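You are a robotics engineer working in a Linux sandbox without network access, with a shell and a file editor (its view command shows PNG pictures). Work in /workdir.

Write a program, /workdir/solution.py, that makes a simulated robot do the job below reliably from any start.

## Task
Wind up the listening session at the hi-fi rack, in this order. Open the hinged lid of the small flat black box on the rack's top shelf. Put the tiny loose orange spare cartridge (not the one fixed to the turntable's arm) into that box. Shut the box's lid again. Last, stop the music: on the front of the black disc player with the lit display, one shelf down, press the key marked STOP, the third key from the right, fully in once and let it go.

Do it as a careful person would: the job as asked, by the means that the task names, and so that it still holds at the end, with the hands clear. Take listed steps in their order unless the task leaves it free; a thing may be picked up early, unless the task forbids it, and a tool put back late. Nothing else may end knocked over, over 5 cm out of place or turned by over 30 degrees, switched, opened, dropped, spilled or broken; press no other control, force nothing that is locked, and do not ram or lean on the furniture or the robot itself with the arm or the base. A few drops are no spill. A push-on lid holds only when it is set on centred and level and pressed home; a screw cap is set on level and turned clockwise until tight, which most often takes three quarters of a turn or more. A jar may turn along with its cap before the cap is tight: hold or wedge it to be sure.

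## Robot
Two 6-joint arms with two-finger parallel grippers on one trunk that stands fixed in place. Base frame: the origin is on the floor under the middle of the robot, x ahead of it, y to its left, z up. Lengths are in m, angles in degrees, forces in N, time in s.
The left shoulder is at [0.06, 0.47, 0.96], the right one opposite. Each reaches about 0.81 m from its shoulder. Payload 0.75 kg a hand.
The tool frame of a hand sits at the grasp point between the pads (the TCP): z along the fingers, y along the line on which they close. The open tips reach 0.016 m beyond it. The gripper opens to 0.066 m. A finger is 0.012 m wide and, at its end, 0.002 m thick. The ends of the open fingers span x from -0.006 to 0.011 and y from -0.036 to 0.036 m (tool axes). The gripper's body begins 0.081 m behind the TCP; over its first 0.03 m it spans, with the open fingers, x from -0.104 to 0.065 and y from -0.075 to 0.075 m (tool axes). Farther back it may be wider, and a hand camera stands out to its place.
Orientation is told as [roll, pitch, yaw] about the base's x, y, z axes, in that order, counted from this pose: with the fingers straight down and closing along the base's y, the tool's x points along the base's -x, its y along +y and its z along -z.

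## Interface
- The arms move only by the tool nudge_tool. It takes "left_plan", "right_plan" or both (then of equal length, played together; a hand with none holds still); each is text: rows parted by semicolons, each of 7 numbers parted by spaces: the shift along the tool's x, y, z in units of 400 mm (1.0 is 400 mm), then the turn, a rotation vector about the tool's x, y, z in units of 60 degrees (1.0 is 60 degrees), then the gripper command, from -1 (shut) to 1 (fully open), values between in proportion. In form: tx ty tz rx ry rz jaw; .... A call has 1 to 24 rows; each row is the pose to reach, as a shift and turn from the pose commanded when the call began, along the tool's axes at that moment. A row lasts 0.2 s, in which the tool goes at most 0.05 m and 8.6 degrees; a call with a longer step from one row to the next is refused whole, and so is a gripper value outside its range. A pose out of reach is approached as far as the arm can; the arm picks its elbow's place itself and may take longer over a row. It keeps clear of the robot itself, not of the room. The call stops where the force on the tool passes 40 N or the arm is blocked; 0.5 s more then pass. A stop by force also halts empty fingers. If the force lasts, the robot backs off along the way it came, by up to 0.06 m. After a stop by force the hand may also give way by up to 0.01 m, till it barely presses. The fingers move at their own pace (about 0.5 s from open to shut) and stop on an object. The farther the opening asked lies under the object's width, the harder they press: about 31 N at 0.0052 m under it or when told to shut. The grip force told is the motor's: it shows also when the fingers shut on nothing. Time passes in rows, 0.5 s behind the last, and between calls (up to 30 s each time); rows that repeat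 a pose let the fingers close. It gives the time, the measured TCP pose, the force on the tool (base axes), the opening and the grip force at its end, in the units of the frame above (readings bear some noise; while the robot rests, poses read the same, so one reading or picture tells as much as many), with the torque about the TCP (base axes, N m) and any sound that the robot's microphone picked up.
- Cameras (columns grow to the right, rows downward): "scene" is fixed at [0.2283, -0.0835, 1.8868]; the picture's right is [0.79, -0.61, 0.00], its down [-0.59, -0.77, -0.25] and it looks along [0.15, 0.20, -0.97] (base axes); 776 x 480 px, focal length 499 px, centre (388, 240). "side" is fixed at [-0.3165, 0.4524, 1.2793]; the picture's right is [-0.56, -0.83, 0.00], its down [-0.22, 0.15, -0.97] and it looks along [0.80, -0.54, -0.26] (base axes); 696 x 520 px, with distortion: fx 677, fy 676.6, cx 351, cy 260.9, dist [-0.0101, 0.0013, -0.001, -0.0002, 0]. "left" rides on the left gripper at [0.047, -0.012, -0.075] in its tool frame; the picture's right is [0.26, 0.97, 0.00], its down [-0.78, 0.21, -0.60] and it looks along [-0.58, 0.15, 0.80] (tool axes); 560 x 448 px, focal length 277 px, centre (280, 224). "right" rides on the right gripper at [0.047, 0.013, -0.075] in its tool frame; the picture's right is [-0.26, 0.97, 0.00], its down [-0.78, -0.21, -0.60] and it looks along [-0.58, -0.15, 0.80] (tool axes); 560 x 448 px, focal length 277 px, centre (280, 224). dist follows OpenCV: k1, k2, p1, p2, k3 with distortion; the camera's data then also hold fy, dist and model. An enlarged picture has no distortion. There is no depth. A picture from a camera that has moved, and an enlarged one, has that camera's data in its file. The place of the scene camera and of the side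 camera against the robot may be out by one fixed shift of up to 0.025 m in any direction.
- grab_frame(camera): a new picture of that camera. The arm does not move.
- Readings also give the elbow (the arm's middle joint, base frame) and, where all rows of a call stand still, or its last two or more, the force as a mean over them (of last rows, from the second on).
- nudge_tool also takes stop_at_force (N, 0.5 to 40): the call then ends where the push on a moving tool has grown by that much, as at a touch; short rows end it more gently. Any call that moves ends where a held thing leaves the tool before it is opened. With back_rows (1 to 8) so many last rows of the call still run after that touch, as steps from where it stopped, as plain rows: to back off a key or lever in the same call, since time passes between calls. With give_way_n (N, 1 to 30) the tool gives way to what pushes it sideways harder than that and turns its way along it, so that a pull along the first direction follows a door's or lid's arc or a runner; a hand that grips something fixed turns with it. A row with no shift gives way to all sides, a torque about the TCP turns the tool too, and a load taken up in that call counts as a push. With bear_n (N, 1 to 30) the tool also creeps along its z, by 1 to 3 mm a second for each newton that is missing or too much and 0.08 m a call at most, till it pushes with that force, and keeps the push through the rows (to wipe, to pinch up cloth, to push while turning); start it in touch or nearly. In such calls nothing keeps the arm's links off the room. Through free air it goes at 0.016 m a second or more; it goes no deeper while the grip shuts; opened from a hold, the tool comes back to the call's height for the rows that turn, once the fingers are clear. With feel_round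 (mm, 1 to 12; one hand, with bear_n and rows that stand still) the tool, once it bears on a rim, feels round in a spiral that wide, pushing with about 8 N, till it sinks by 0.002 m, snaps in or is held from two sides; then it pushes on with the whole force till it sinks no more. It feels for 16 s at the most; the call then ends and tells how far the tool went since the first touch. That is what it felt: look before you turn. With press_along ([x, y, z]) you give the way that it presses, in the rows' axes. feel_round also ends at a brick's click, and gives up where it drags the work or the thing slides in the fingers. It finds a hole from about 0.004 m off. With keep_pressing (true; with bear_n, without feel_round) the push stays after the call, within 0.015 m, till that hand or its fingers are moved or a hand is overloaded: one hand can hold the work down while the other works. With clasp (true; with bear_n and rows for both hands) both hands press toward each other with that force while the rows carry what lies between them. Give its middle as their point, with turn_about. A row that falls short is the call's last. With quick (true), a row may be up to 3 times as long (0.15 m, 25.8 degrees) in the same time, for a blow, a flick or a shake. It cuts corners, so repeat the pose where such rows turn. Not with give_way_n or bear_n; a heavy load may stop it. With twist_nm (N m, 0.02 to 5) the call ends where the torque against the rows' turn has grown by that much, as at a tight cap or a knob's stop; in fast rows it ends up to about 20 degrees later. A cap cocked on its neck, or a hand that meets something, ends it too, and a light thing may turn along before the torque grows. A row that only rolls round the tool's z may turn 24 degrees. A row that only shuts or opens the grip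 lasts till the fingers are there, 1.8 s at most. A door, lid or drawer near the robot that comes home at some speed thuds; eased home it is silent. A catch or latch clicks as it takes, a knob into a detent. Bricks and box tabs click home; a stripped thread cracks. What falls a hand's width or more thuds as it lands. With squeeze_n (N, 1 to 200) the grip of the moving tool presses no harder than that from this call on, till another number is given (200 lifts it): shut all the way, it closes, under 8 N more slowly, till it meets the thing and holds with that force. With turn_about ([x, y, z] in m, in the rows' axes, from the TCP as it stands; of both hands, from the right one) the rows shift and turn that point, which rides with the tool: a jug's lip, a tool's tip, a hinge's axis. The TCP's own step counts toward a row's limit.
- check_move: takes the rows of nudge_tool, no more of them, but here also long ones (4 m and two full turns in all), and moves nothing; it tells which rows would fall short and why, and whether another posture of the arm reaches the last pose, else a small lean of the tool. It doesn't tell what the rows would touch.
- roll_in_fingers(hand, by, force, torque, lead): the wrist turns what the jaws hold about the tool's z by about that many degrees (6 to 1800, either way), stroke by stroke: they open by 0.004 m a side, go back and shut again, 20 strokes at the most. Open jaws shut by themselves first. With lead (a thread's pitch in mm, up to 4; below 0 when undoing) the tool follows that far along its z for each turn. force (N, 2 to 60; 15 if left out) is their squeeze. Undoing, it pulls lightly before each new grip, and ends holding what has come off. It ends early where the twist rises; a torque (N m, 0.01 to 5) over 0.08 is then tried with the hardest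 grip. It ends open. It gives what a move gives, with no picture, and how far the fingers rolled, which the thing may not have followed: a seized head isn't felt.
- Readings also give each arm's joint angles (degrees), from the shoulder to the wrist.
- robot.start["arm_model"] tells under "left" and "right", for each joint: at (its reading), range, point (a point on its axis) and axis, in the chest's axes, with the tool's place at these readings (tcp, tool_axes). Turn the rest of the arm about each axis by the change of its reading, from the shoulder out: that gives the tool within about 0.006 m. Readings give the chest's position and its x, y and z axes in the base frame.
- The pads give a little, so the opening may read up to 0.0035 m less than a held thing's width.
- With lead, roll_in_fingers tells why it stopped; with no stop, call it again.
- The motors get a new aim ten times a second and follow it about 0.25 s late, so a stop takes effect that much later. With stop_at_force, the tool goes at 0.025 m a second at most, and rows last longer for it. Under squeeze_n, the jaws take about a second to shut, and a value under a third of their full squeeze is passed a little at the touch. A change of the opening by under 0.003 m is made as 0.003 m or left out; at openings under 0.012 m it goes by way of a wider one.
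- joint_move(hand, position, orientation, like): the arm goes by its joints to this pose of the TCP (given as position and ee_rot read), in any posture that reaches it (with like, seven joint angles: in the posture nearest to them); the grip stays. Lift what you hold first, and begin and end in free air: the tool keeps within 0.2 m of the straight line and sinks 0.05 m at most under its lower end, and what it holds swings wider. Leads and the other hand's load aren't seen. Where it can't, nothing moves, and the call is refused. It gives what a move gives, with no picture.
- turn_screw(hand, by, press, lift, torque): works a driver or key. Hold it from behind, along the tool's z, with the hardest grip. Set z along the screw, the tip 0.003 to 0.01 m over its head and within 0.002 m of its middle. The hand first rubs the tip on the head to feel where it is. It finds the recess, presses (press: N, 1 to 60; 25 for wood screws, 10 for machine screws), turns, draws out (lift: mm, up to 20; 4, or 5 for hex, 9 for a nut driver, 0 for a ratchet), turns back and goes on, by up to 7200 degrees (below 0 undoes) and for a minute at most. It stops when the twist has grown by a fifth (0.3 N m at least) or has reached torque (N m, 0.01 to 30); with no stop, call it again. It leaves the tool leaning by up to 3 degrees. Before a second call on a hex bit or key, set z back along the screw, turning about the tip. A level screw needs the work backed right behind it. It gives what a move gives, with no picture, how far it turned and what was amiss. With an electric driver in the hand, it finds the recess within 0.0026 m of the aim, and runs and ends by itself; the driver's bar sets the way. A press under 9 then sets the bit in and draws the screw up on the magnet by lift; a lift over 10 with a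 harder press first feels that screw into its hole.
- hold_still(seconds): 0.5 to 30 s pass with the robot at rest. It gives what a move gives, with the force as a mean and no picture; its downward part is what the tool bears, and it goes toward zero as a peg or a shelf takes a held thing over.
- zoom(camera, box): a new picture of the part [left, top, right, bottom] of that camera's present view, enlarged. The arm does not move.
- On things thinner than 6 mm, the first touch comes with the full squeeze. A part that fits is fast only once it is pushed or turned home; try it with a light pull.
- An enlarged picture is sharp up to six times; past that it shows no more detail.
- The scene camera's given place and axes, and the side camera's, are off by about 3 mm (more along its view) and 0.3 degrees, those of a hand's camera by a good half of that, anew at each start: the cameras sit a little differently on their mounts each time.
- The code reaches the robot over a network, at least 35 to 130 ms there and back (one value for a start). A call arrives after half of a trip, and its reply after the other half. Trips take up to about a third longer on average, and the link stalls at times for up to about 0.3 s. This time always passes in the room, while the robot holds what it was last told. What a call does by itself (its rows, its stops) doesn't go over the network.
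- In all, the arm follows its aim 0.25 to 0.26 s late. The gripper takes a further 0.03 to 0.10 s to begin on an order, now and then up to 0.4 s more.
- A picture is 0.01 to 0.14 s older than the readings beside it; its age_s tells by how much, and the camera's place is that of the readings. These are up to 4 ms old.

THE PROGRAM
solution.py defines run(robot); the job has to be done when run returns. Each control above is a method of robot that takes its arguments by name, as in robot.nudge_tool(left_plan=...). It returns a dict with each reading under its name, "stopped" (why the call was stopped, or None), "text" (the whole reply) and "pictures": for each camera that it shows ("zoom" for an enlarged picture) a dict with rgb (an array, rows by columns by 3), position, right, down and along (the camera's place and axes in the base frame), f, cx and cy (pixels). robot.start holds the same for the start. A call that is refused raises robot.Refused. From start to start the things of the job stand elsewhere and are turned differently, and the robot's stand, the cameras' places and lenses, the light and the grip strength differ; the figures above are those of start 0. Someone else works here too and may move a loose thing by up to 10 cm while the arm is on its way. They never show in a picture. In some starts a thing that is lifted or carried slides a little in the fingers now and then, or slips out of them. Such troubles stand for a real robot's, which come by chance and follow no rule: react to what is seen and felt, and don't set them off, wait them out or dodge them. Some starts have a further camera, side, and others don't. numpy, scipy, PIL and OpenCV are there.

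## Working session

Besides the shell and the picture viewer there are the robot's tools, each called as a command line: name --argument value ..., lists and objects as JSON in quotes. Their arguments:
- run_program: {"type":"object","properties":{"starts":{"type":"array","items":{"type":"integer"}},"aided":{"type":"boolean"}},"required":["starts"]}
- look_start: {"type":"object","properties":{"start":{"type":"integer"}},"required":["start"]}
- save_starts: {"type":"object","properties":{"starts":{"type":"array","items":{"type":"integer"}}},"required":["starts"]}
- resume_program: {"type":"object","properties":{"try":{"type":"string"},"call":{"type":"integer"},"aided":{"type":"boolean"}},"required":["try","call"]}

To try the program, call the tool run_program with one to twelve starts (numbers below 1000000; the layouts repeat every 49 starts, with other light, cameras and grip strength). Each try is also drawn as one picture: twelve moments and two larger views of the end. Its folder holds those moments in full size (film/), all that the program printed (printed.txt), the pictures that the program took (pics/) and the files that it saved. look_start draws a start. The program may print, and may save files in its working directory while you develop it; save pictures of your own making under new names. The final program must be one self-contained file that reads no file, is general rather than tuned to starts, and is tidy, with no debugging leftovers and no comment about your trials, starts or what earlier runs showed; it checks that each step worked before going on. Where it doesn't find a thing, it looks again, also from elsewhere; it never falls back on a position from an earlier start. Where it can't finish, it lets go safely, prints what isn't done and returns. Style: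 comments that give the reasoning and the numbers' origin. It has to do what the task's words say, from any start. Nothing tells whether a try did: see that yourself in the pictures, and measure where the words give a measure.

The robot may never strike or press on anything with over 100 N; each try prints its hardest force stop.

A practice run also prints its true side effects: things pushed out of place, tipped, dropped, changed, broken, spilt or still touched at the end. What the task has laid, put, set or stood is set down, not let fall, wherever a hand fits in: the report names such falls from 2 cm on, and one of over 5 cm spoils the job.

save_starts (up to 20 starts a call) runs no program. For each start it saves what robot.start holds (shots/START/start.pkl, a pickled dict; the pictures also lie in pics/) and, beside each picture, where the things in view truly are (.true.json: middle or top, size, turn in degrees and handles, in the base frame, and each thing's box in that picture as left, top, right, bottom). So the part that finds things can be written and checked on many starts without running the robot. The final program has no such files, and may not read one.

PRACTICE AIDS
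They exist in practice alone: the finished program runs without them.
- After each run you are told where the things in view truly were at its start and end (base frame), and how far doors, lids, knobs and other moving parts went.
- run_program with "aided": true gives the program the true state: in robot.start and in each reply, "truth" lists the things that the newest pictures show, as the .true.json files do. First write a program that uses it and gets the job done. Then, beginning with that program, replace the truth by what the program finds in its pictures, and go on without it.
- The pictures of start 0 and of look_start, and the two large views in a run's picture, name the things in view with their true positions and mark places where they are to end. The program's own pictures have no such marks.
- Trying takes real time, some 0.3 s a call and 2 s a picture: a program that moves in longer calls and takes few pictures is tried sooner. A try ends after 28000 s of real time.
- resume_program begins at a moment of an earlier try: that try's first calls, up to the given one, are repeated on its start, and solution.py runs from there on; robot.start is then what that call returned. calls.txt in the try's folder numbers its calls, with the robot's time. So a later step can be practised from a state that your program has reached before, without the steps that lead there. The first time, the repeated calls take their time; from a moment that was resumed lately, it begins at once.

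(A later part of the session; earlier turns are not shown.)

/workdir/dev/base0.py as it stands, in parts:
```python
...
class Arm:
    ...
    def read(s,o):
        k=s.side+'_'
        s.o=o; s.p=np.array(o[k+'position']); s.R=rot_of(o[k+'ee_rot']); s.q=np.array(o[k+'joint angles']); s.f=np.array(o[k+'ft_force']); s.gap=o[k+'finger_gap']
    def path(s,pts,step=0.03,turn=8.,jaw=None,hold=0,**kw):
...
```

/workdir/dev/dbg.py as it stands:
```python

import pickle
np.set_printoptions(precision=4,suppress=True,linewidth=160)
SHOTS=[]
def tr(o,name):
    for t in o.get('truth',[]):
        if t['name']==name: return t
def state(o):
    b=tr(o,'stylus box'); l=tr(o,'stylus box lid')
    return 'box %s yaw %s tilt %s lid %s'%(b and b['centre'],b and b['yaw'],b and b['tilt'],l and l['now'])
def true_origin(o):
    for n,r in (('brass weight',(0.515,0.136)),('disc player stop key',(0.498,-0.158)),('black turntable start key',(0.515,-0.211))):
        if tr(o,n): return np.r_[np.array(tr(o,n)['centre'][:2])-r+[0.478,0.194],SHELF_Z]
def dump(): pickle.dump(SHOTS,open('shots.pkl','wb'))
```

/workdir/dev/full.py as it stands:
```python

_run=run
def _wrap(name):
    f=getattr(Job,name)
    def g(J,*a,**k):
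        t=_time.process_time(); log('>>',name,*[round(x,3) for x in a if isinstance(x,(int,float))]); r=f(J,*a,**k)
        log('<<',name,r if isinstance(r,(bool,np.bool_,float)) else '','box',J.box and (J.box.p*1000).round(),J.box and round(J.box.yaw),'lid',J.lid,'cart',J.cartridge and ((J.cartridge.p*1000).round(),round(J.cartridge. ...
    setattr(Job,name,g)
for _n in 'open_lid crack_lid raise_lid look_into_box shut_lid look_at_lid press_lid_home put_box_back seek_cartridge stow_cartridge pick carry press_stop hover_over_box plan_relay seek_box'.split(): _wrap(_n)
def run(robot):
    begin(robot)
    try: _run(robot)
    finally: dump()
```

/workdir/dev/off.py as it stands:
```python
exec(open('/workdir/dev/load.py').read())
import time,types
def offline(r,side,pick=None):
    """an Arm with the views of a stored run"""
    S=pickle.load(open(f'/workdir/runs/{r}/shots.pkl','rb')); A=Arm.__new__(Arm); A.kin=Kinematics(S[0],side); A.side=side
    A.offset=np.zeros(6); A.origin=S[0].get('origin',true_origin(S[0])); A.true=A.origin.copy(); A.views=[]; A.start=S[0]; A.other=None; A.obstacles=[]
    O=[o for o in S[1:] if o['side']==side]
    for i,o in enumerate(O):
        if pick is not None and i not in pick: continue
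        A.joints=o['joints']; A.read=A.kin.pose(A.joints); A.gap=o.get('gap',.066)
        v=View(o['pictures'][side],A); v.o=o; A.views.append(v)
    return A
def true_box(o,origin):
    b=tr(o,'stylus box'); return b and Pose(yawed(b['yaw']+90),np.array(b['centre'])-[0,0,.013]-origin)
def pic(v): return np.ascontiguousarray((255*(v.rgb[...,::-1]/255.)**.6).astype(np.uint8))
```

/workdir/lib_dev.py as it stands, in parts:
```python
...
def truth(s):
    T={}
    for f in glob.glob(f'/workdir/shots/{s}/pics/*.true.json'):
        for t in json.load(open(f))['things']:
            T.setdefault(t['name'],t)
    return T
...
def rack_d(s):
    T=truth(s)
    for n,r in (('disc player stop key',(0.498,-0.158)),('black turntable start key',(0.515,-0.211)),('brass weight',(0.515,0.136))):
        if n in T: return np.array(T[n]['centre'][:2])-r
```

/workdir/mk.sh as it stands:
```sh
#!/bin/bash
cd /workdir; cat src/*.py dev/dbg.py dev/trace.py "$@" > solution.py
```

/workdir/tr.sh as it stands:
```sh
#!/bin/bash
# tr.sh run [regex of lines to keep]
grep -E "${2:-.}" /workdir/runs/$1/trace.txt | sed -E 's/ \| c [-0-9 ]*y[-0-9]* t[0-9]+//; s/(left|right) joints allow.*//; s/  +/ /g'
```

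```bash
cd /workdir && ./mk.sh dev/full.py && python3 -c "import ast;ast.parse(open('solution.py').read())" && python3 - <<'E'
import sys; sys.path.insert(0,'/workdir')
from lib_dev import *
for n in range(30):
    T=truth(n); b=T.get('stylus box'); c=T.get('spare cartridge'); d=rack_d(n)
    print(n,d.round(3),'box',b and (np.array(b['centre'][:2])-d-[.478,.194]).round(3),b and b['yaw'],'cart',c and (np.array(c['centre'][:2])-d-[.478,.194]).round(3),c and c['yaw'])
E
```

```text
0 [0. 0.] box [-0.002  0.073] -90.0 cart [-0.025 -0.32 ] -163.0
1 [ 0.   -0.05] box [0.06  0.071] -85.0 cart [-0.029 -0.323] 110.0
2 [-0.1 -0.1] box [0.013 0.073] 85.0 cart [-0.021 -0.274] -90.0
3 [0.   0.05] box [0.002 0.051] -90.0 cart [-0.026 -0.319] 14.0
4 [ 0.   -0.05] box [0.002 0.051] -90.0 cart [-0.026 -0.303] -14.0
5 [-0.15  0.05] box [0.061 0.071] -83.0 cart [-0.021 -0.274] -90.0
6 [0.05 0.05] box [-0.026  0.062] -77.0 cart [-0.025 -0.31 ] 1.0
7 [-0.1 -0.1] box [0.033 0.065] -103.0 cart [-0.021 -0.274] -90.0
8 [0. 0.] box [0.002 0.051] -90.0 cart [-0.025 -0.354] -21.0
9 [-0.05 -0.05] box [0.017 0.075] 94.0 cart [-0.021 -0.274] -90.0
10 [0. 0.] box [0.002 0.051] -90.0 cart [-0.024 -0.289] 169.0
11 [0. 0.] box [0.069 0.057] -96.0 cart [-0.024 -0.312] -174.0
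12 [0. 0.] box [0.024 0.064] -86.0 cart [-0.027 -0.366] 161.0
13 [-0.05 -0.05] box [0.002 0.051] -90.0 cart [-0.026 -0.227] -7.0
14 [0. 0.] box [0.013 0.065] -97.0 cart [-0.021 -0.274] -90.0
15 [0.   0.05] box [0.015 0.06 ] -85.0 cart [-0.027 -0.175] 94.0
16 [0.05 0.05] box [0.002 0.051] -90.0 cart [-0.027 -0.196] 1.0
17 [0.   0.05] box [0.033 0.062] -96.0 cart [-0.026 -0.24 ] -175.0
18 [-0.15 -0.05] box [0.002 0.051] -90.0 cart [-0.024 -0.322] -159.0
19 [-0.05  0.  ] box [0.002 0.051] -90.0 cart [-0.026 -0.267] 176.0
20 [-0.1  0.1] box [0.053 0.056] 83.0 cart [-0.024 -0.325] -168.0
21 [-0.15 -0.05] box [0.002 0.051] -90.0 cart [-0.024 -0.316] -166.0
22 [0.05 0.  ] box [0.04  0.069] 98.0 cart [-0.022 -0.158] -5.0
23 [-0.05 -0.05] box [-0.006  0.058] 96.0 cart [-0.021 -0.274] -90.0
24 [-0.05 -0.15] box [0.002 0.051] -90.0 cart [-0.022 -0.349] -2.0
25 [ 0.05 -0.05] box [0.002 0.051] -90.0 cart [-0.024 -0.268] 179.0
26 [-0.05  0.05] box [0.002 0.051] -90.0 cart [-0.025 -0.36 ] 164.0
27 [0.05 0.  ] box [0.004 0.063] 101.0 cart [-0.021 -0.274] -90.0
28 [ 0.   -0.05] box [-0.008  0.057] -91.0 cart [-0.021 -0.274] -90.0
29 [ 0.05 -0.05] box [0.002 0.051] -90.0 cart [-0.028 -0.374] -12.0
```

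run_program --starts '[3]' --aided true

```text
start 3: the program ran to its end; ended at 195 s after 93 calls; force stops 0; side effects: stylus box was pushed out of place; picture: runs/024_start3/film.png
truly, at the start (base frame, m): stylus box lid middle [0.479, 0.295, 0.916], turned to -0.0 degrees (shut 0.0, open 105.0); spare cartridge middle [0.452, -0.075, 0.893], turned 14.0 degrees; stylus box middle [0.48, 0.295, 0.899], turned -90.0 degrees; disc player stop key middle [0.498, -0.108, 0.701], slid to -0.0 (shut 0.0, open 0.002); brass weight middle [0.515, 0.186, 0.986], turned -90.0 degrees; fir cone middle [0.551, -0.728, 0.967], turned -96.0 degrees; black turntable start key middle [0.515, -0.161, 0.98], slid to -0.0 (shut 0.0, open 0.002); black turntable speed key middle [0.515, -0.121, 0.98], slid to -0.0 (shut 0.0, open 0.002)
truly, at the end (base frame, m): stylus box lid middle [0.535, 0.305, 0.918], turned to 2.6 degrees (shut 0.0, open 105.0); spare cartridge middle [0.452, -0.075, 0.893], turned 14.0 degrees; stylus box middle [0.535, 0.304, 0.899], turned 180.0 degrees; disc player stop key middle [0.498, -0.108, 0.701], slid to -0.0 (shut 0.0, open 0.002); brass weight middle [0.515, 0.186, 0.986], turned -90.0 degrees; fir cone middle [0.54, 0.085, 0.791], turned -86.0 degrees; record middle [0.69, 0.054, 0.995], turned -90.0 degrees; black turntable platter middle [0.69, 0.054, 0.981], turned to 0.0 degrees (shut 0.0, open 360.0); turntable lid middle [0.671, 0.004, 1.028], turned to -0.0 degrees (shut 0.0, open 75.0); disc player power key middle [0.498, 0.185, 0.675], slid to -0.0 (shut 0.0, open 0.002); disc tray middle [0.591, 0.125, 0.726], slid to 0.0 (shut 0.0, open 0.15); black turntable middle [0.677, 0.004, 0.952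], turned -90.0 degrees; fir cone middle [0.595, 0.012, 0.79], turned -93.0 degrees
truly, parts that move: stylus box lid turns from 0 (shut) to 105 (open) degrees: -0 at the start, -0 to 4.9 on the way, 2.6 at the end; disc player stop key slides from 0 (shut) to 2 (open) mm: -0 at the start, -0 to -0 on the way, -0 at the end; black turntable start key slides from 0 (shut) to 2 (open) mm: -0 at the start, -0 to -0 on the way, -0 at the end; black turntable speed key slides from 0 (shut) to 2 (open) mm: -0 at the start, -0 to -0 on the way, -0 at the end; turntable lid turns from 0 (shut) to 75 (open) degrees: -0 at the start, -0 to -0 on the way, -0 at the end; black turntable platter turns from 0 (shut) to 360 (open) degrees: -0 at the start, -0 to -0 on the way, 0 at the end; disc tray slides from 0 (shut) to 150 (open) mm: 0 at the start, 0 to 0 on the way, 0 at the end; disc player open key slides from 0 (shut) to 2 (open) mm: -0 at the start, -0 to -0 on the way, -0 at the end
Stopped, as the lid doesn't open. Not done: open the lid; put the cartridge into the box; shut the lid; put the box back; press STOP.
```

```bash
cd /workdir && ./tr.sh 024_start3 | sed -n 14,200p | cut -c1-170
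```

```text
tour:828 r n16 t42 tip -100 -380 137 h-15 d55 g66 f 10 17 4 | box 2 51 13 y0 t0 lid -0.0 
tour:828 r n11 t45 tip -89 -251 80 h25 d37 g66 f 0 3 6 | box 2 51 13 y0 t0 lid -0.0 
tour:828 r n10 t48 tip -90 -360 87 h0 d40 g66 f 8 15 -2 | box 2 51 13 y0 t0 lid -0.0 
tour:828 r n15 t52 tip -90 -360 70 h0 d40 g66 f 0 3 6 | box 2 51 13 y0 t0 lid -0.0 
CAL right 6 [-0.25 -0.12 -0.12 1.37 -0.39 -1. ] [0. 0. 1.] 0.2660733160768859
look_round:807 r n27 t59 tip -223 -720 295 h5 d80 g66 f 2 1 -9 | box 2 51 13 y0 t0 lid -0.0 
>> open_lid
>> seek_box
tour:828 l n12 t62 tip -41 100 179 h-25 d68 g66 f 1 0 7 | box 2 51 13 y0 t0 lid -0.0 
<< seek_box box [ 2. 52. 0.] 0 lid 0 cart None cpu 0.8
>> hover_over_box -41.0
hover_over_b:850 l n7 t64 tip -5 58 61 h-40 d65 g58 f 2 0 6 | box 2 51 13 y0 t0 lid -0.0 
<< hover_over_box box [ 2. 52. 0.] 0 lid 0 cart None cpu 0.4
stroke:889 l n6 t67 tip 8 47 39 h-40 d63 g58 f 3 0 14 | box 4 50 13 y0 t0 lid -0.0 
stroke:894 l n26 t73 tip 49 70 37 h-91 d64 g58 f -19 0 5 | box 46 89 13 y-22 t0 lid -0.0 
stroke:897 l n3 t74 tip 48 71 58 h-93 d65 g58 f -1 0 -8 | box 46 90 13 y-22 t0 lid -0.0 
>> hover_over_box -41.723
hover_over_b:850 l n17 t78 tip 42 84 59 h-41 d65 g58 f 18 -3 0 | box 46 90 13 y-22 t0 lid -0.0 
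<< hover_over_box box [44. 92. 0.] -22 lid 0 cart None cpu 0.4
stroke:889 l n6 t80 tip 49 88 36 h-41 d64 g58 f 4 -1 11 | box 48 89 13 y-22 t0 lid -0.0 
stroke:894 l n24 t86 tip 2 71 37 h-90 d64 g57 f 17 -2 7 | box 4 81 13 y-58 t0 lid -0.0 
stroke:897 l n3 t87 tip 1 71 59 h-92 d64 g58 f -1 0 -8 | box 2 82 13 y-58 t0 lid -0.0 
>> hover_over_box -52.882
hover_over_b:850 l n20 t92 tip -7 86 62 h-52 d65 g58 f 1 0 6 | box 2 82 13 y-58 t0 lid -0.0 
<< hover_over_box box [ 1. 84. 0.] -58 lid 0 cart None cpu 0.4
stroke:889 l n6 t94 tip 6 79 37 h-51 d64 g58 f 4 0 12 | box 3 81 13 y-58 t0 lid -0.0 
stroke:894 l n26 t100 tip 53 61 37 h-89 d64 g58 f -18 5 6 | box 54 64 13 y-97 t0 lid -0.0 
stroke:897 l n3 t101 tip 52 61 58 h-91 d65 g58 f -2 0 -9 | box 54 64 13 y-97 t0 lid -0.0 
>> hover_over_box -66.0
hover_over_b:850 l n11 t104 tip 47 72 62 h-65 d65 g58 f 0 0 4 | box 54 64 13 y-97 t0 lid -0.0 
<< hover_over_box box [53. 67. 0.] -97 lid 0 cart None cpu 0.4
>> crack_lid 20
push_box_to_:926 l n24 t110 tip 52 161 17 h-90 d-3 g0 f -17 -5 7 | box 54 64 13 y-97 t0 lid -0.0 
push_box_to_:927 l n4 t111 tip 52 139 12 h-90 d-3 g0 f 18 5 -10 | box 54 64 13 y-97 t0 lid -0.0 
push_box_to_:930 l n6 t113 tip 53 122 17 h-89 d-4 g0 f 15 11 -10 | box 60 60 13 y-90 t0 lid -0.0 
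push_box_to_:930 l n2 t114 tip 54 122 17 h-89 d-3 g0 f 16 13 -10 | box 61 60 13 y-90 t0 lid -0.0 
push_box_to_:930 l n2 t115 tip 54 122 17 h-89 d-3 g0 f 13 16 -10 | box 61 60 13 y-90 t0 lid -0.0 
push_box_to_:930 l n2 t116 tip 55 122 17 h-88 d-3 g0 f 12 18 -10 | box 62 60 13 y-90 t0 lid -0.0 
push_box_to_:930 l n2 t117 tip 56 122 17 h-88 d-3 g0 f 10 20 -9 | box 63 60 13 y-90 t1 lid -0.0 
crack_lid:941 l n4 t118 tip 58 123 26 h-87 d-4 g16 f 18 19 -11 | box 63 60 15 y-90 t2 lid 4.9 
crack_lid:941 l n3 t120 tip 58 122 31 h-87 d-1 g30 f 19 18 -11 | box 64 59 16 y-90 t4 lid 3.4 
crack_lid:941 l n4 t121 tip 57 119 36 h-87 d6 g45 f 19 17 -10 | box 63 59 16 y-89 t4 lid 3.4 
crack_lid:943 l n6 t123 tip 52 144 41 h-90 d6 g31 f -17 -6 5 | box 58 61 13 y-90 t0 lid 2.6 
>> look_at_lid 0.053
look_at_lid:949 l n4 t124 tip 52 155 40 h-89 d21 g65 f -1 1 -7 | box 58 61 13 y-90 t0 lid 2.6 
<< look_at_lid box [75. 42. -0.] -102 lid 13.0 cart None cpu 0.4
<< crack_lid box [75. 42. -0.] -102 lid 13.0 cart None cpu 0.7
>> raise_lid
raise_lid:958 l n3 t126 tip 74 156 39 h-90 d21 g0 f -20 -4 2 | box 58 61 13 y-90 t0 lid 2.6 
raise_lid:959 l n3 t127 tip 74 141 33 h-90 d21 g0 f 20 5 -5 | box 58 61 13 y-90 t0 lid 2.6 
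raise_lid:961 l n24 t132 tip 74 3 90 h-90 d25 g0 f -5 1 -3 | box 57 60 13 y-90 t0 lid 2.6 
raise_lid:963 l n7 t134 tip 74 108 113 h-90 d26 g0 f -18 -4 -2 | box 57 60 13 y-90 t0 lid 2.6 
<< raise_lid box [75. 69. 0.] -90 lid 92 cart None cpu 0.1
>> look_into_box
tour:828 l n17 t138 tip -26 80 158 h-20 d62 g65 f 15 -4 4 | box 57 60 13 y-90 t0 lid 2.6 
<< look_into_box box [61. 66. -0.] -91 lid 72.0 cart None cpu 1.2
>> raise_lid
raise_lid:958 l n18 t144 tip 61 156 39 h-89 d21 g0 f -16 -5 2 | box 57 60 13 y-90 t0 lid 2.6 
raise_lid:959 l n3 t145 tip 62 141 35 h-90 d21 g0 f 18 5 -4 | box 57 60 13 y-90 t0 lid 2.6 
raise_lid:961 l n24 t150 tip 60 5 88 h-90 d25 g0 f -5 1 -3 | box 57 60 13 y-90 t0 lid 2.7 
raise_lid:963 l n7 t152 tip 59 110 112 h-90 d25 g0 f -17 -5 -1 | box 57 60 13 y-90 t0 lid 2.7 
<< raise_lid box [61. 69. 0.] -90 lid 92 cart None cpu 0.2
>> look_into_box
tour:828 l n17 t156 tip -39 80 158 h-20 d62 g65 f 14 -4 5 | box 57 60 13 y-90 t0 lid 2.7 
<< look_into_box box [60. 66. -0.] -90 lid 71.0 cart None cpu 1.2
>> raise_lid
raise_lid:958 l n22 t162 tip 60 156 40 h-90 d21 g0 f 5 1 4 | box 57 60 13 y-90 t0 lid 2.7 
raise_lid:959 l n3 t164 tip 60 141 34 h-90 d21 g0 f 20 5 -6 | box 57 60 13 y-90 t0 lid 2.7 
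raise_lid:961 l n24 t169 tip 60 4 87 h-90 d26 g0 f -7 2 -4 | box 57 60 13 y-90 t0 lid 2.6 
raise_lid:963 l n7 t171 tip 59 109 111 h-90 d26 g0 f -14 -3 -3 | box 57 60 13 y-90 t0 lid 2.6 
<< raise_lid box [60. 69. 0.] -90 lid 92 cart None cpu 0.2
>> look_into_box
tour:828 l n17 t175 tip -40 81 158 h-20 d62 g65 f 15 -5 4 | box 57 60 13 y-90 t0 lid 2.6 
<< look_into_box box [64. 66. -0.] -92 lid 72.0 cart None cpu 1.2
>> raise_lid
raise_lid:958 l n27 t183 tip 64 156 39 h-89 d21 g0 f -19 -6 2 | box 57 60 13 y-90 t0 lid 2.6 
raise_lid:959 l n3 t184 tip 64 141 36 h-90 d21 g0 f 19 5 -4 | box 57 60 13 y-90 t0 lid 2.6 
raise_lid:961 l n24 t189 tip 63 4 86 h-90 d25 g0 f -5 1 -4 | box 57 60 13 y-90 t0 lid 2.6 
raise_lid:963 l n7 t191 tip 63 109 109 h-90 d25 g0 f -14 -3 -2 | box 57 60 13 y-90 t0 lid 2.6 
<< raise_lid box [64. 69. 0.] -90 lid 92 cart None cpu 0.3
>> look_into_box
tour:828 l n17 t195 tip -37 81 158 h-20 d62 g65 f 14 -3 4 | box 57 60 13 y-90 t0 lid 2.6 
<< look_into_box box [62. 66. -0.] -91 lid 65.0 cart None cpu 1.1
```

```bash
cd /workdir && ls runs/024_start3/pics | head -50; cat dev/mont.py; cat dev/e12.py; cat runs/024_start3/calls.txt | sed -n 38,62p | cut -c1-150
```

```text
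000_left.json
000_left.png
000_right.json
000_right.png
000_scene.json
000_scene.png
000_side.json
000_side.png
005_scene.json
005_scene.png
007_left.json
007_left.png
009_left.json
009_left.png
012_left.json
012_left.png
014_left.json
014_left.png
017_left.json
017_left.png
019_left.json
019_left.png
022_left.json
022_left.png
026_right.json
026_right.png
029_right.json
029_right.png
031_right.json
031_right.png
034_right.json
034_right.png
036_right.json
036_right.png
039_right.json
039_right.png
044_left.json
044_left.png
047_left.json
047_left.png
055_left.json
055_left.png
062_left.json
062_left.png
069_left.json
069_left.png
085_left.json
085_left.png
092_left.json
092_left.png
import sys,cv2,glob,numpy as np
# usage: mont.py cols width files...
n=int(sys.argv[1]); w=int(sys.argv[2]); fs=sys.argv[3:]
ims=[]
for f in fs:
    i=cv2.imread(f); h=int(w*0.76); k=min(w/i.shape[1],h/i.shape[0])
    i=cv2.resize(i,None,fx=k,fy=k,interpolation=cv2.INTER_AREA if k<1 else cv2.INTER_CUBIC)
    if 'film' not in f and 'dbg' not in f: i=(255*(i/255.)**0.65).astype(np.uint8)
    c=np.zeros((h,w,3),np.uint8); c[:i.shape[0],:i.shape[1]]=i[:h,:w]
    cv2.putText(c,f.split('/')[-1][:-4],(3,14),0,.5,(0,255,0)); ims.append(c)
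while len(ims)%n: ims.append(ims[0]*0)
cv2.imwrite('/workdir/pics/m.png',np.vstack([np.hstack(ims[i:i+n]) for i in range(0,len(ims),n)]))
exec(open('/workdir/dev/off.py').read())
r=sys.argv[1]; A=offline(r,'left'); calibrate(A,0.03); calibrate(A,0.01); out=[]
for i,v in enumerate(A.views):
    l=tr(v.o,'stylus box lid')
    if not l or l['now']<3: continue
    T=true_box(v.o,A.true); t=time.time(); b=find_open_box(v,Pose(yawed(-90),[0.05,0.068,0]),0.05); bb=b or T; a=lid_angle(v,bb)
    f=v.lid.copy(); f[max(0,int(a)-8):int(a)+9]=-1
    print(i,v.o['who'],'true',(T.p*1000).round(),round(T.yaw),l['now'],'| found',b and ((b.p*1000).round(1),round(b.yaw,1)),'fit %.2f lid %d %.2f next %.2f@%d  %.1fs'%(v.fit,a,v.lid.max(),f.max(),f.argmax(),time.time()-t))
    im=pic(v)
    for P in (bb@RIM_EDGES[0],(bb@lid_frame(a))@LID_EDGES[0][0]):
        for u in v.pixels(P): cv2.circle(im,tuple(np.clip(u,-999,999).astype(int)),1,(0,255,0),-1)
    out.append(im)
while len(out)%3: out.append(out[0]*0)
cv2.imwrite('pics/m.png',np.vstack([np.hstack(out[i:i+3]) for i in range(0,len(out),3)]))
38 64.6 s grab_frame
39 66.7 s nudge_tool
40 72.1 s nudge_tool
41 73.1 s nudge_tool
42 74.3 s nudge_tool
43 78.3 s nudge_tool
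44 78.3 s grab_frame
45 80.4 s nudge_tool
46 85.8 s nudge_tool
47 87.0 s nudge_tool
48 91.6 s nudge_tool
49 91.6 s grab_frame
50 93.8 s nudge_tool
51 99.2 s nudge_tool
52 100.1 s nudge_tool
53 101.3 s nudge_tool
54 104.1 s nudge_tool
55 104.2 s grab_frame
56 110.0 s nudge_tool
57 111.3 s nudge_tool
58 113.1 s nudge_tool
59 114.1 s nudge_tool
60 115.0 s nudge_tool
61 116.0 s nudge_tool
62 117.0 s nudge_tool
```

View /workdir/runs/024_start3/film.png

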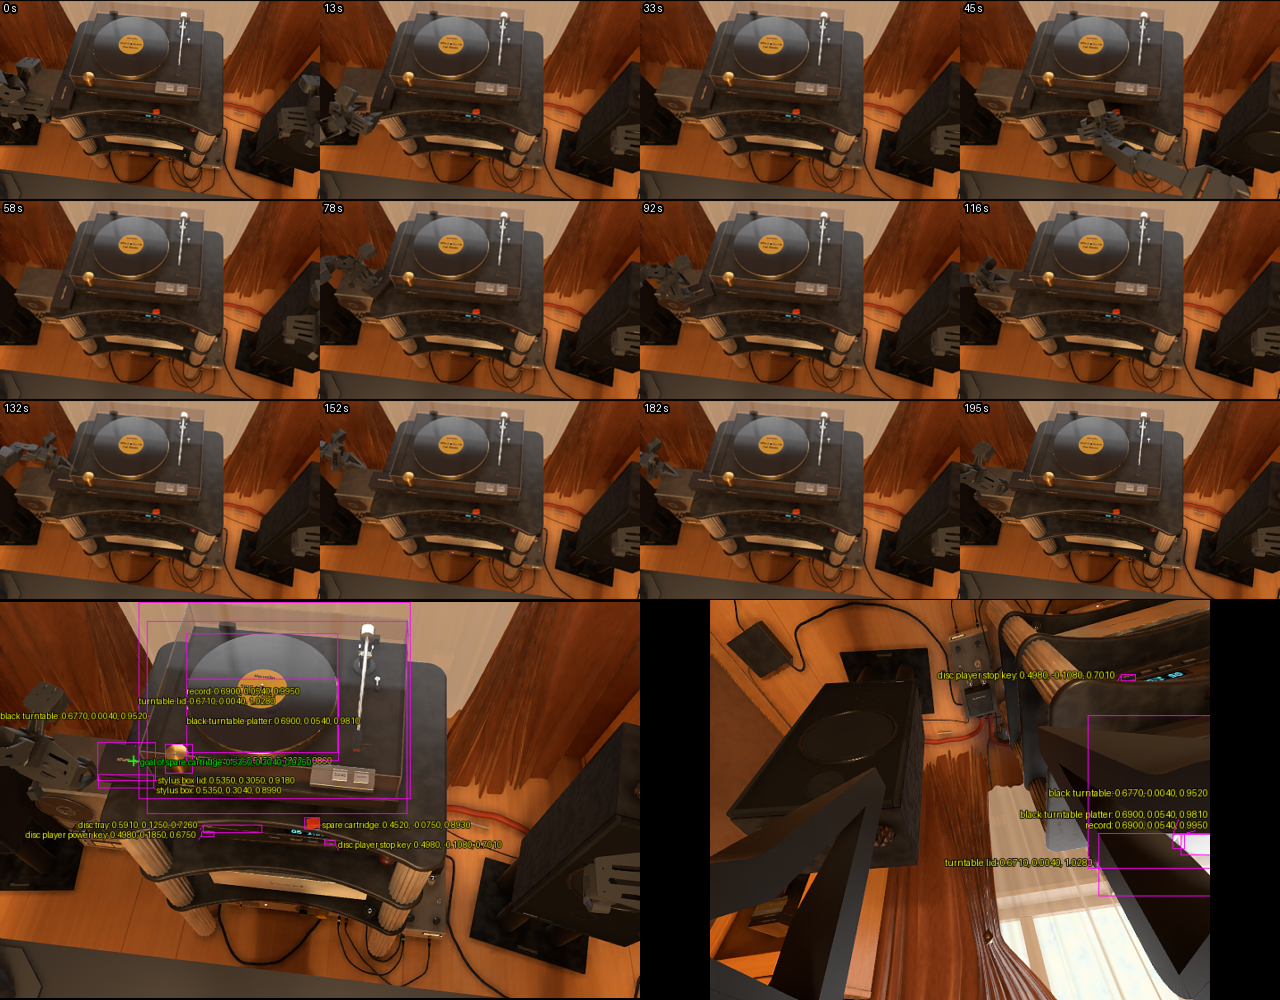

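```bash
cd /workdir && sed -i 's/l\[.now.\]<3/l["now"]<2/' dev/e12.py && python3 dev/e12.py 024_start3; grep -n "crack" -r dev/p*.py | head; sed -n 1,40p dev/p1.py
```

```text
12 look_at_lid:950 true [58. 61.  0.] -90 2.6 | found (array([83. , 46.5, -0. ]), np.float64(-99.5)) fit 0.45 lid 10 0.60 next 0.15@61  0.5s
13 tour:829 true [57. 60.  0.] -90 2.6 | found (array([63. , 66.5, -0. ]), np.float64(-91.5)) fit 0.45 lid 72 0.53 next 0.35@63  0.4s
14 tour:829 true [57. 60.  0.] -90 2.7 | found (array([68., 66., -0.]), np.float64(-92.0)) fit 0.42 lid 73 0.49 next 0.40@63  0.5s
15 tour:829 true [57. 60.  0.] -90 2.6 | found (array([67.5, 66. , -0. ]), np.float64(-91.5)) fit 0.44 lid 73 0.57 next 0.49@63  0.6s
16 tour:829 true [57. 60.  0.] -90 2.6 | found (array([63.5, 66. , -0. ]), np.float64(-91.5)) fit 0.45 lid 66 0.45 next 0.20@75  0.6s
def run(robot):
    room=Room(true_rack(robot.start)); K=room.rack
    b=tr(robot.start,'stylus box'); room.loose['box']=(Pose(yawed(b['yaw']+90),b['centre']),(-.065,-.04,-.013),(.065,.04,.025))
    L=Arm(robot,'left',room); R=Arm(robot,'right',room); L.other=R; R.other=L
    tip=Z*TIP_Z; SHOTS.append({k:v for k,v in robot.start.items()})
    R.go(Pose(aim(0,80),[0.25,-0.5,1.2]))
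    def views(A,V):
        for x,y,z,h,d,r in V:
            P=with_point_at(K@[x,y,z],aim(h,d,r),tip); q=A.posture(P)
            if q is None or A.clearance(q)<0.02: print('skip',x,y,z,h,d,r,q is not None and A.clearance(q)); continue
            path=A.route(q); st=A.follow(path)
            o=robot.grab_frame(camera=A.side); o['side']=A.side; o['last']=path[-1]-path[-2] if len(path)>1 else path[-1]-A.q; o['joints']=A.joints; o['view']=(x,y,z,h,d,r); SHOTS.append(o)
            e=(A.pose.p-P.p)*1000
            if st or np.abs(e).max()>3: print(A.side,len(path),e.round(1),st)
    views(L,[(-.08,.05,.28,0,75,0),(-.05,.0,.26,-30,60,0),(-.06,.12,.2,-20,70,0),(-.05,.1,.15,-45,50,0),(0,.1,.10,-45,50,0),(.04,.1,.1,-70,50,0),(.04,.1,.10,-95,50,0),(0,.1,.10,-45,50,0),
       (.04,.14,.15,-90,45,-45),(.05,.16,.12,-90,30,-90),(.05,.17,.08,-90,12,-90),(.05,.17,.03,-90,-4,-90),(.05,.19,.06,-90,-4,-90),(.05,.17,.03,-90,-4,-90),(.05,.16,.12,-90,30,-90),
       (-.08,.05,.12,-30,40,0),(-.07,-.05,.08,-20,45,0),(-.07,-.12,.06,-15,40,0),(-.08,-.2,.06,-25,35,0),(-.1,-.1,.2,-30,70,0),(-.08,.05,.28,0,75,0)])
    L.go(Pose(aim(0,80),[0.25,0.5,1.2]))
    views(R,[(-.08,-.45,.28,0,75,0),(-.08,-.3,.25,30,65,0),(-.1,-.35,.15,0,55,0),(-.07,-.35,.06,0,40,0),(-.07,-.25,.06,20,35,0),(-.07,-.3,.06,-15,35,0),(-.07,-.35,.06,0,40,0),
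       (-.1,-.35,-.05,0,45,0),(-.08,-.35,-.12,0,35,0),(-.06,-.35,-.16,10,30,0),(-.06,-.35,-.16,0,30,60),(-.06,-.35,-.16,0,30,-60),(-.08,-.45,.28,0,75,0)])
    dump()
```

View /workdir/pics/m.png

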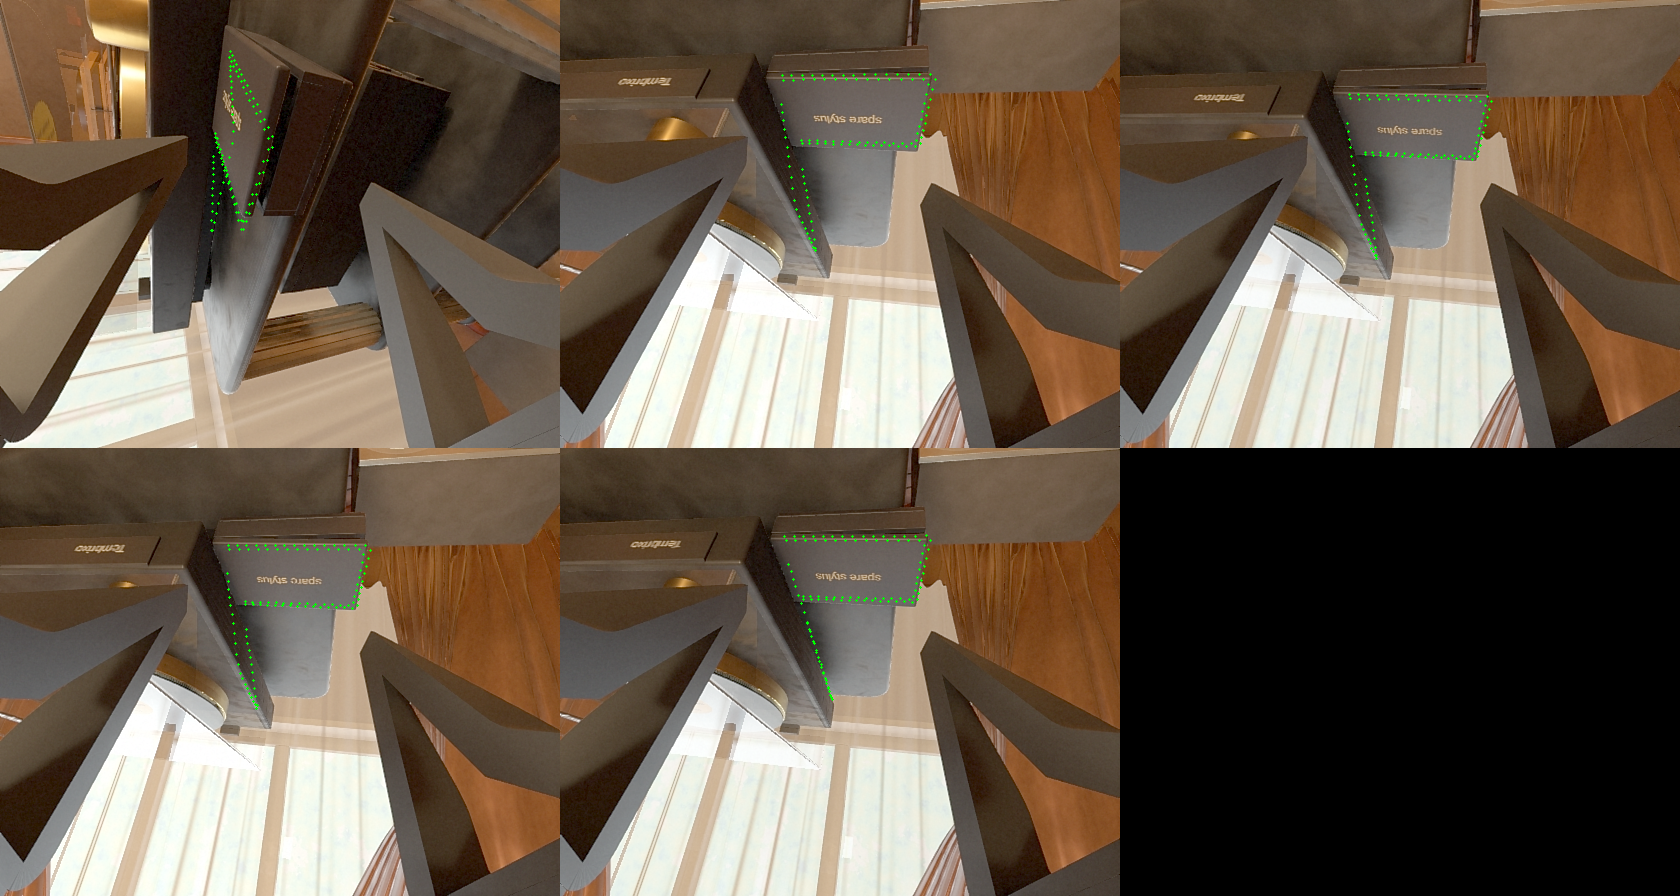

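```bash
cd /workdir && ls runs; grep -l "lid" runs/*/printed.txt | head -30; for r in runs/01[0-9]_*; do echo $r $(grep -o "lid [-0-9.]*" $r/printed.txt | awk '{printf "%s ",$2}' | cut -c1-260); done
```

```text
003_start0
004_start0
005_start4
006_start4
007_start4
008_start10
008_start16
008_start3
009_start2
010_start3
010_start4
011_start4
012_start8
013_start8
014_start8
015_start8
016_start8
017_start8
018_start8
019_start29
019_start3
020_start2
020_start5
020_start8
021_start2
021_start5
021_start8
022_start2
022_start5
023_start2
023_start5
024_start3
runs/003_start0/printed.txt
runs/004_start0/printed.txt
runs/005_start4/printed.txt
runs/006_start4/printed.txt
runs/007_start4/printed.txt
runs/008_start10/printed.txt
runs/008_start16/printed.txt
runs/008_start3/printed.txt
runs/011_start4/printed.txt
runs/012_start8/printed.txt
runs/013_start8/printed.txt
runs/014_start8/printed.txt
runs/015_start8/printed.txt
runs/016_start8/printed.txt
runs/017_start8/printed.txt
runs/018_start8/printed.txt
runs/021_start2/printed.txt
runs/021_start8/printed.txt
runs/024_start3/printed.txt
runs/010_start3
runs/010_start4
runs/011_start4 -0.0 -0.0 -0.0 -0.0
runs/012_start8 -0.0 -0.0 -0.0 -0.0 -0.0 -0.0 -0.0 -0.0 -0.0
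runs/013_start8 -0.0 -0.0 -0.0 -0.0 -0.0 -0.0 -0.0 -0.0
runs/014_start8 -0.0 -0.0 -0.0 -0.0 -0.0 -0.0 -0.0 -0.0 -0.0 -0.0 -0.0 -0.0 -0.0 -0.0 -0.0
runs/015_start8 -0.0 -0.0
runs/016_start8 -0.0 -0.0 -0.0 -0.0 -0.0 -0.0 -0.0 -0.0 -0.0 -0.0 -0.0
runs/017_start8 -0.0 -0.0 -0.0 -0.0 -0.0 -0.0 2.5 5.1 7.2 12.7
runs/018_start8 -0.0 -0.0 -0.0 -0.0 8.9 6.5 2.5 2.5 2.5 11.2 24.3 33.9 34.8 36.2
runs/019_start29
runs/019_start3
```

```bash
cd /workdir && cut -c1-200 runs/017_start8/printed.txt | tail -14; echo; cut -c1-200 runs/018_start8/printed.txt | tail -22; echo; cut -c1-200 runs/021_start8/printed.txt | tail; grep -h -i "raise\|crack" runs/02[0-3]*/trace.txt | cut -c1-160 | head -40
```

```text
see 0.87 hidden rot [ 2.7 -2.7 -0.5] tcp [ 0.4 -1.5  3.3] err 0.2
up err [-0.  0. -5.] [-0.  1. -0.] f [-0. -1. -8.] gap 61 box [0.532, 0.266, 0.899] yaw -127.0 tilt 0 lid -0.0
up err [-1. -1. -5.] [-0.  1.  0.] f [ 0. -1. -7.] gap 61 box [0.531, 0.263, 0.899] yaw -174.0 tilt 0 lid -0.0
see 0.88 hidden rot [ 3.1 -0.5  0.5] tcp [-2.  -4.6 -9.6] err 0.4
front err [-2. -1. -4.] [-1.  1. -0.] f [0. 1. 4.] gap 0 box [0.531, 0.263, 0.899] yaw -174.0 tilt 0 lid -0.0
touch err [ 2. 10. -7.] [-1.  1.  1.] f [ 16.  11. -11.] gap 0 box [0.533, 0.256, 0.899] yaw -176.0 tilt 0 lid -0.0
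push err [ 4. 25. -9.] [-1.  1.  3.] f [  5.  24. -10.] gap 0 box [0.531, 0.253, 0.901] yaw 180.0 tilt 2 lid -0.0
g0.013 err [ 6. 25. -3.] [-1.  1.  3.] f [-8. 22. -5.] gap 13 box [0.532, 0.253, 0.901] yaw 180.0 tilt 2 lid -0.0
g0.018 err [ 6. 25. -2.] [-1.  1.  3.] f [ 7. 24. -7.] gap 17 box [0.532, 0.253, 0.901] yaw 180.0 tilt 2 lid 2.5
g0.024 err [ 7. 25. -2.] [-1.  1.  3.] f [-4. 22. -6.] gap 24 box [0.533, 0.253, 0.902] yaw 180.0 tilt 4 lid 5.1
g0.032 err [ 6. 25. -6.] [-0.  1.  3.] f [ 2. 19. -7.] gap 32 box [0.533, 0.253, 0.902] yaw 180.0 tilt 4 lid 7.2
g0.045 err [ 6. 23. -8.] [-0.  1.  3.] f [  4.  20. -11.] gap 45 box [0.533, 0.253, 0.906] yaw 180.0 tilt 8 lid 12.7

see 0.87 hidden rot [ 2.7 -2.7 -0.5] tcp [ 0.3 -1.4  3.5] err 0.2
up err [-0. -0. -5.] [-0.  1. -0.] f [-1. -0. -7.] gap 61 box [0.532, 0.265, 0.899] yaw -129.0 tilt 0 lid -0.0
up err [-1. -1. -4.] [-0.  1. -0.] f [ 0. -0. -8.] gap 61 box [0.53, 0.261, 0.899] yaw -176.0 tilt 0 lid -0.0
see 0.88 hidden rot [ 2.8 -1.1  0.4] tcp [ -2.6  -5.6 -11.2] err 0.5
front err [ 0. -1. -1.] [-1.  0. -0.] f [-14.  -2.   6.] gap 0 box [0.53, 0.261, 0.899] yaw -176.0 tilt 0 lid -0.0
push err [ 4. 15. -6.] [-1.  1.  2.] f [ 17.  14. -11.] gap 0 box [0.533, 0.254, 0.899] yaw -179.0 tilt 0 lid -0.0
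g32 err [ 5. 14. -5.] [-1.  1.  2.] f [ 9. 13. -8.] gap 32 box [0.533, 0.253, 0.903] yaw -180.0 tilt 5 lid 8.9
, -0.272, 1.1668]
left joints allow a turn about the tool's z of: [130.0, -210.0]
chest position: [0.0003, 0.0004, 0.9601]
chest axes: [[1.0, 0.0, -0.0001], [0.0, 1.0, -0.0003], [0.0001, 0.0003, 1.0]]
back err [ 1. -1.  1.] [-1.  0. -0.] f [-5. -3. -2.] gap 32 box [0.53, 0.255, 0.899] yaw 180.0 tilt 0 lid 6.5
in err [ 1. 17. -9.] [-0.  1.  1.] f [ 11.  18. -10.] gap 0 box [0.534, 0.254, 0.899] yaw 180.0 tilt 0 lid 2.5
lift err [ 4. 15. -5.] [-0.  1.  2.] f [-5. 14. -6.] gap 0 box [0.537, 0.257, 0.911] yaw 180.0 tilt 11 lid 2.5
down err [ 5. 17. -1.] [-0.  0.  2.] f [-13.  13.   4.] gap 0 box [0.538, 0.255, 0.902] yaw 180.0 tilt 3 lid 2.5
half err [  5.  21. -12.] [-0.  2.  3.] f [ 16.  21. -11.] gap 33 box [0.538, 0.256, 0.902] yaw -180.0 tilt 3 lid 11.2
full err [  3.  14. -10.] [0. 1. 1.] f [-3. 10. -9.] gap 66 box [0.538, 0.258, 0.909] yaw 180.0 tilt 5 lid 24.3
y0.290 err [ 7. 24. -9.] [1. 1. 2.] f [ 0. 18. -7.] gap 66 box [0.538, 0.257, 0.9] yaw -180.0 tilt 1 lid 33.9
y0.270 err [ 12.  44. -12.] [1. 1. 4.] f [-3. 27. -8.] gap 66 box [0.538, 0.257, 0.9] yaw 180.0 tilt 1 lid 34.8
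y0.255 err [ 19.  59. -11.] [1. 0. 6.] f [-10.  35.  -8.] gap 66 box [0.539, 0.257, 0.901] yaw 180.0 tilt 2 lid 36.2
STOP stopped in row 16 (left hand): the force on the tool passed its limit at 40 N (the readings are from after the stop); the commanded pose is now the measured one

  File "solution.py", line 800, in run
    try: probe(robot)
         ~~~~~^^^^^^^
  File "solution.py", line 791, in probe
    L.slide([P(box.p,0,.025)],jaw=0.06); L.slide([P(box.p,0,.006),P(box.p,0,-depth)],step=.008)
    ~~~~~~~^^^^^^^^^^^^^^^^^^^^^^^^^^^^
  File "solution.py", line 298, in slide
    raise Failed(f"the {self.side} arm can't follow its path")
<run_path>.Failed: the left arm can't follow its path
```

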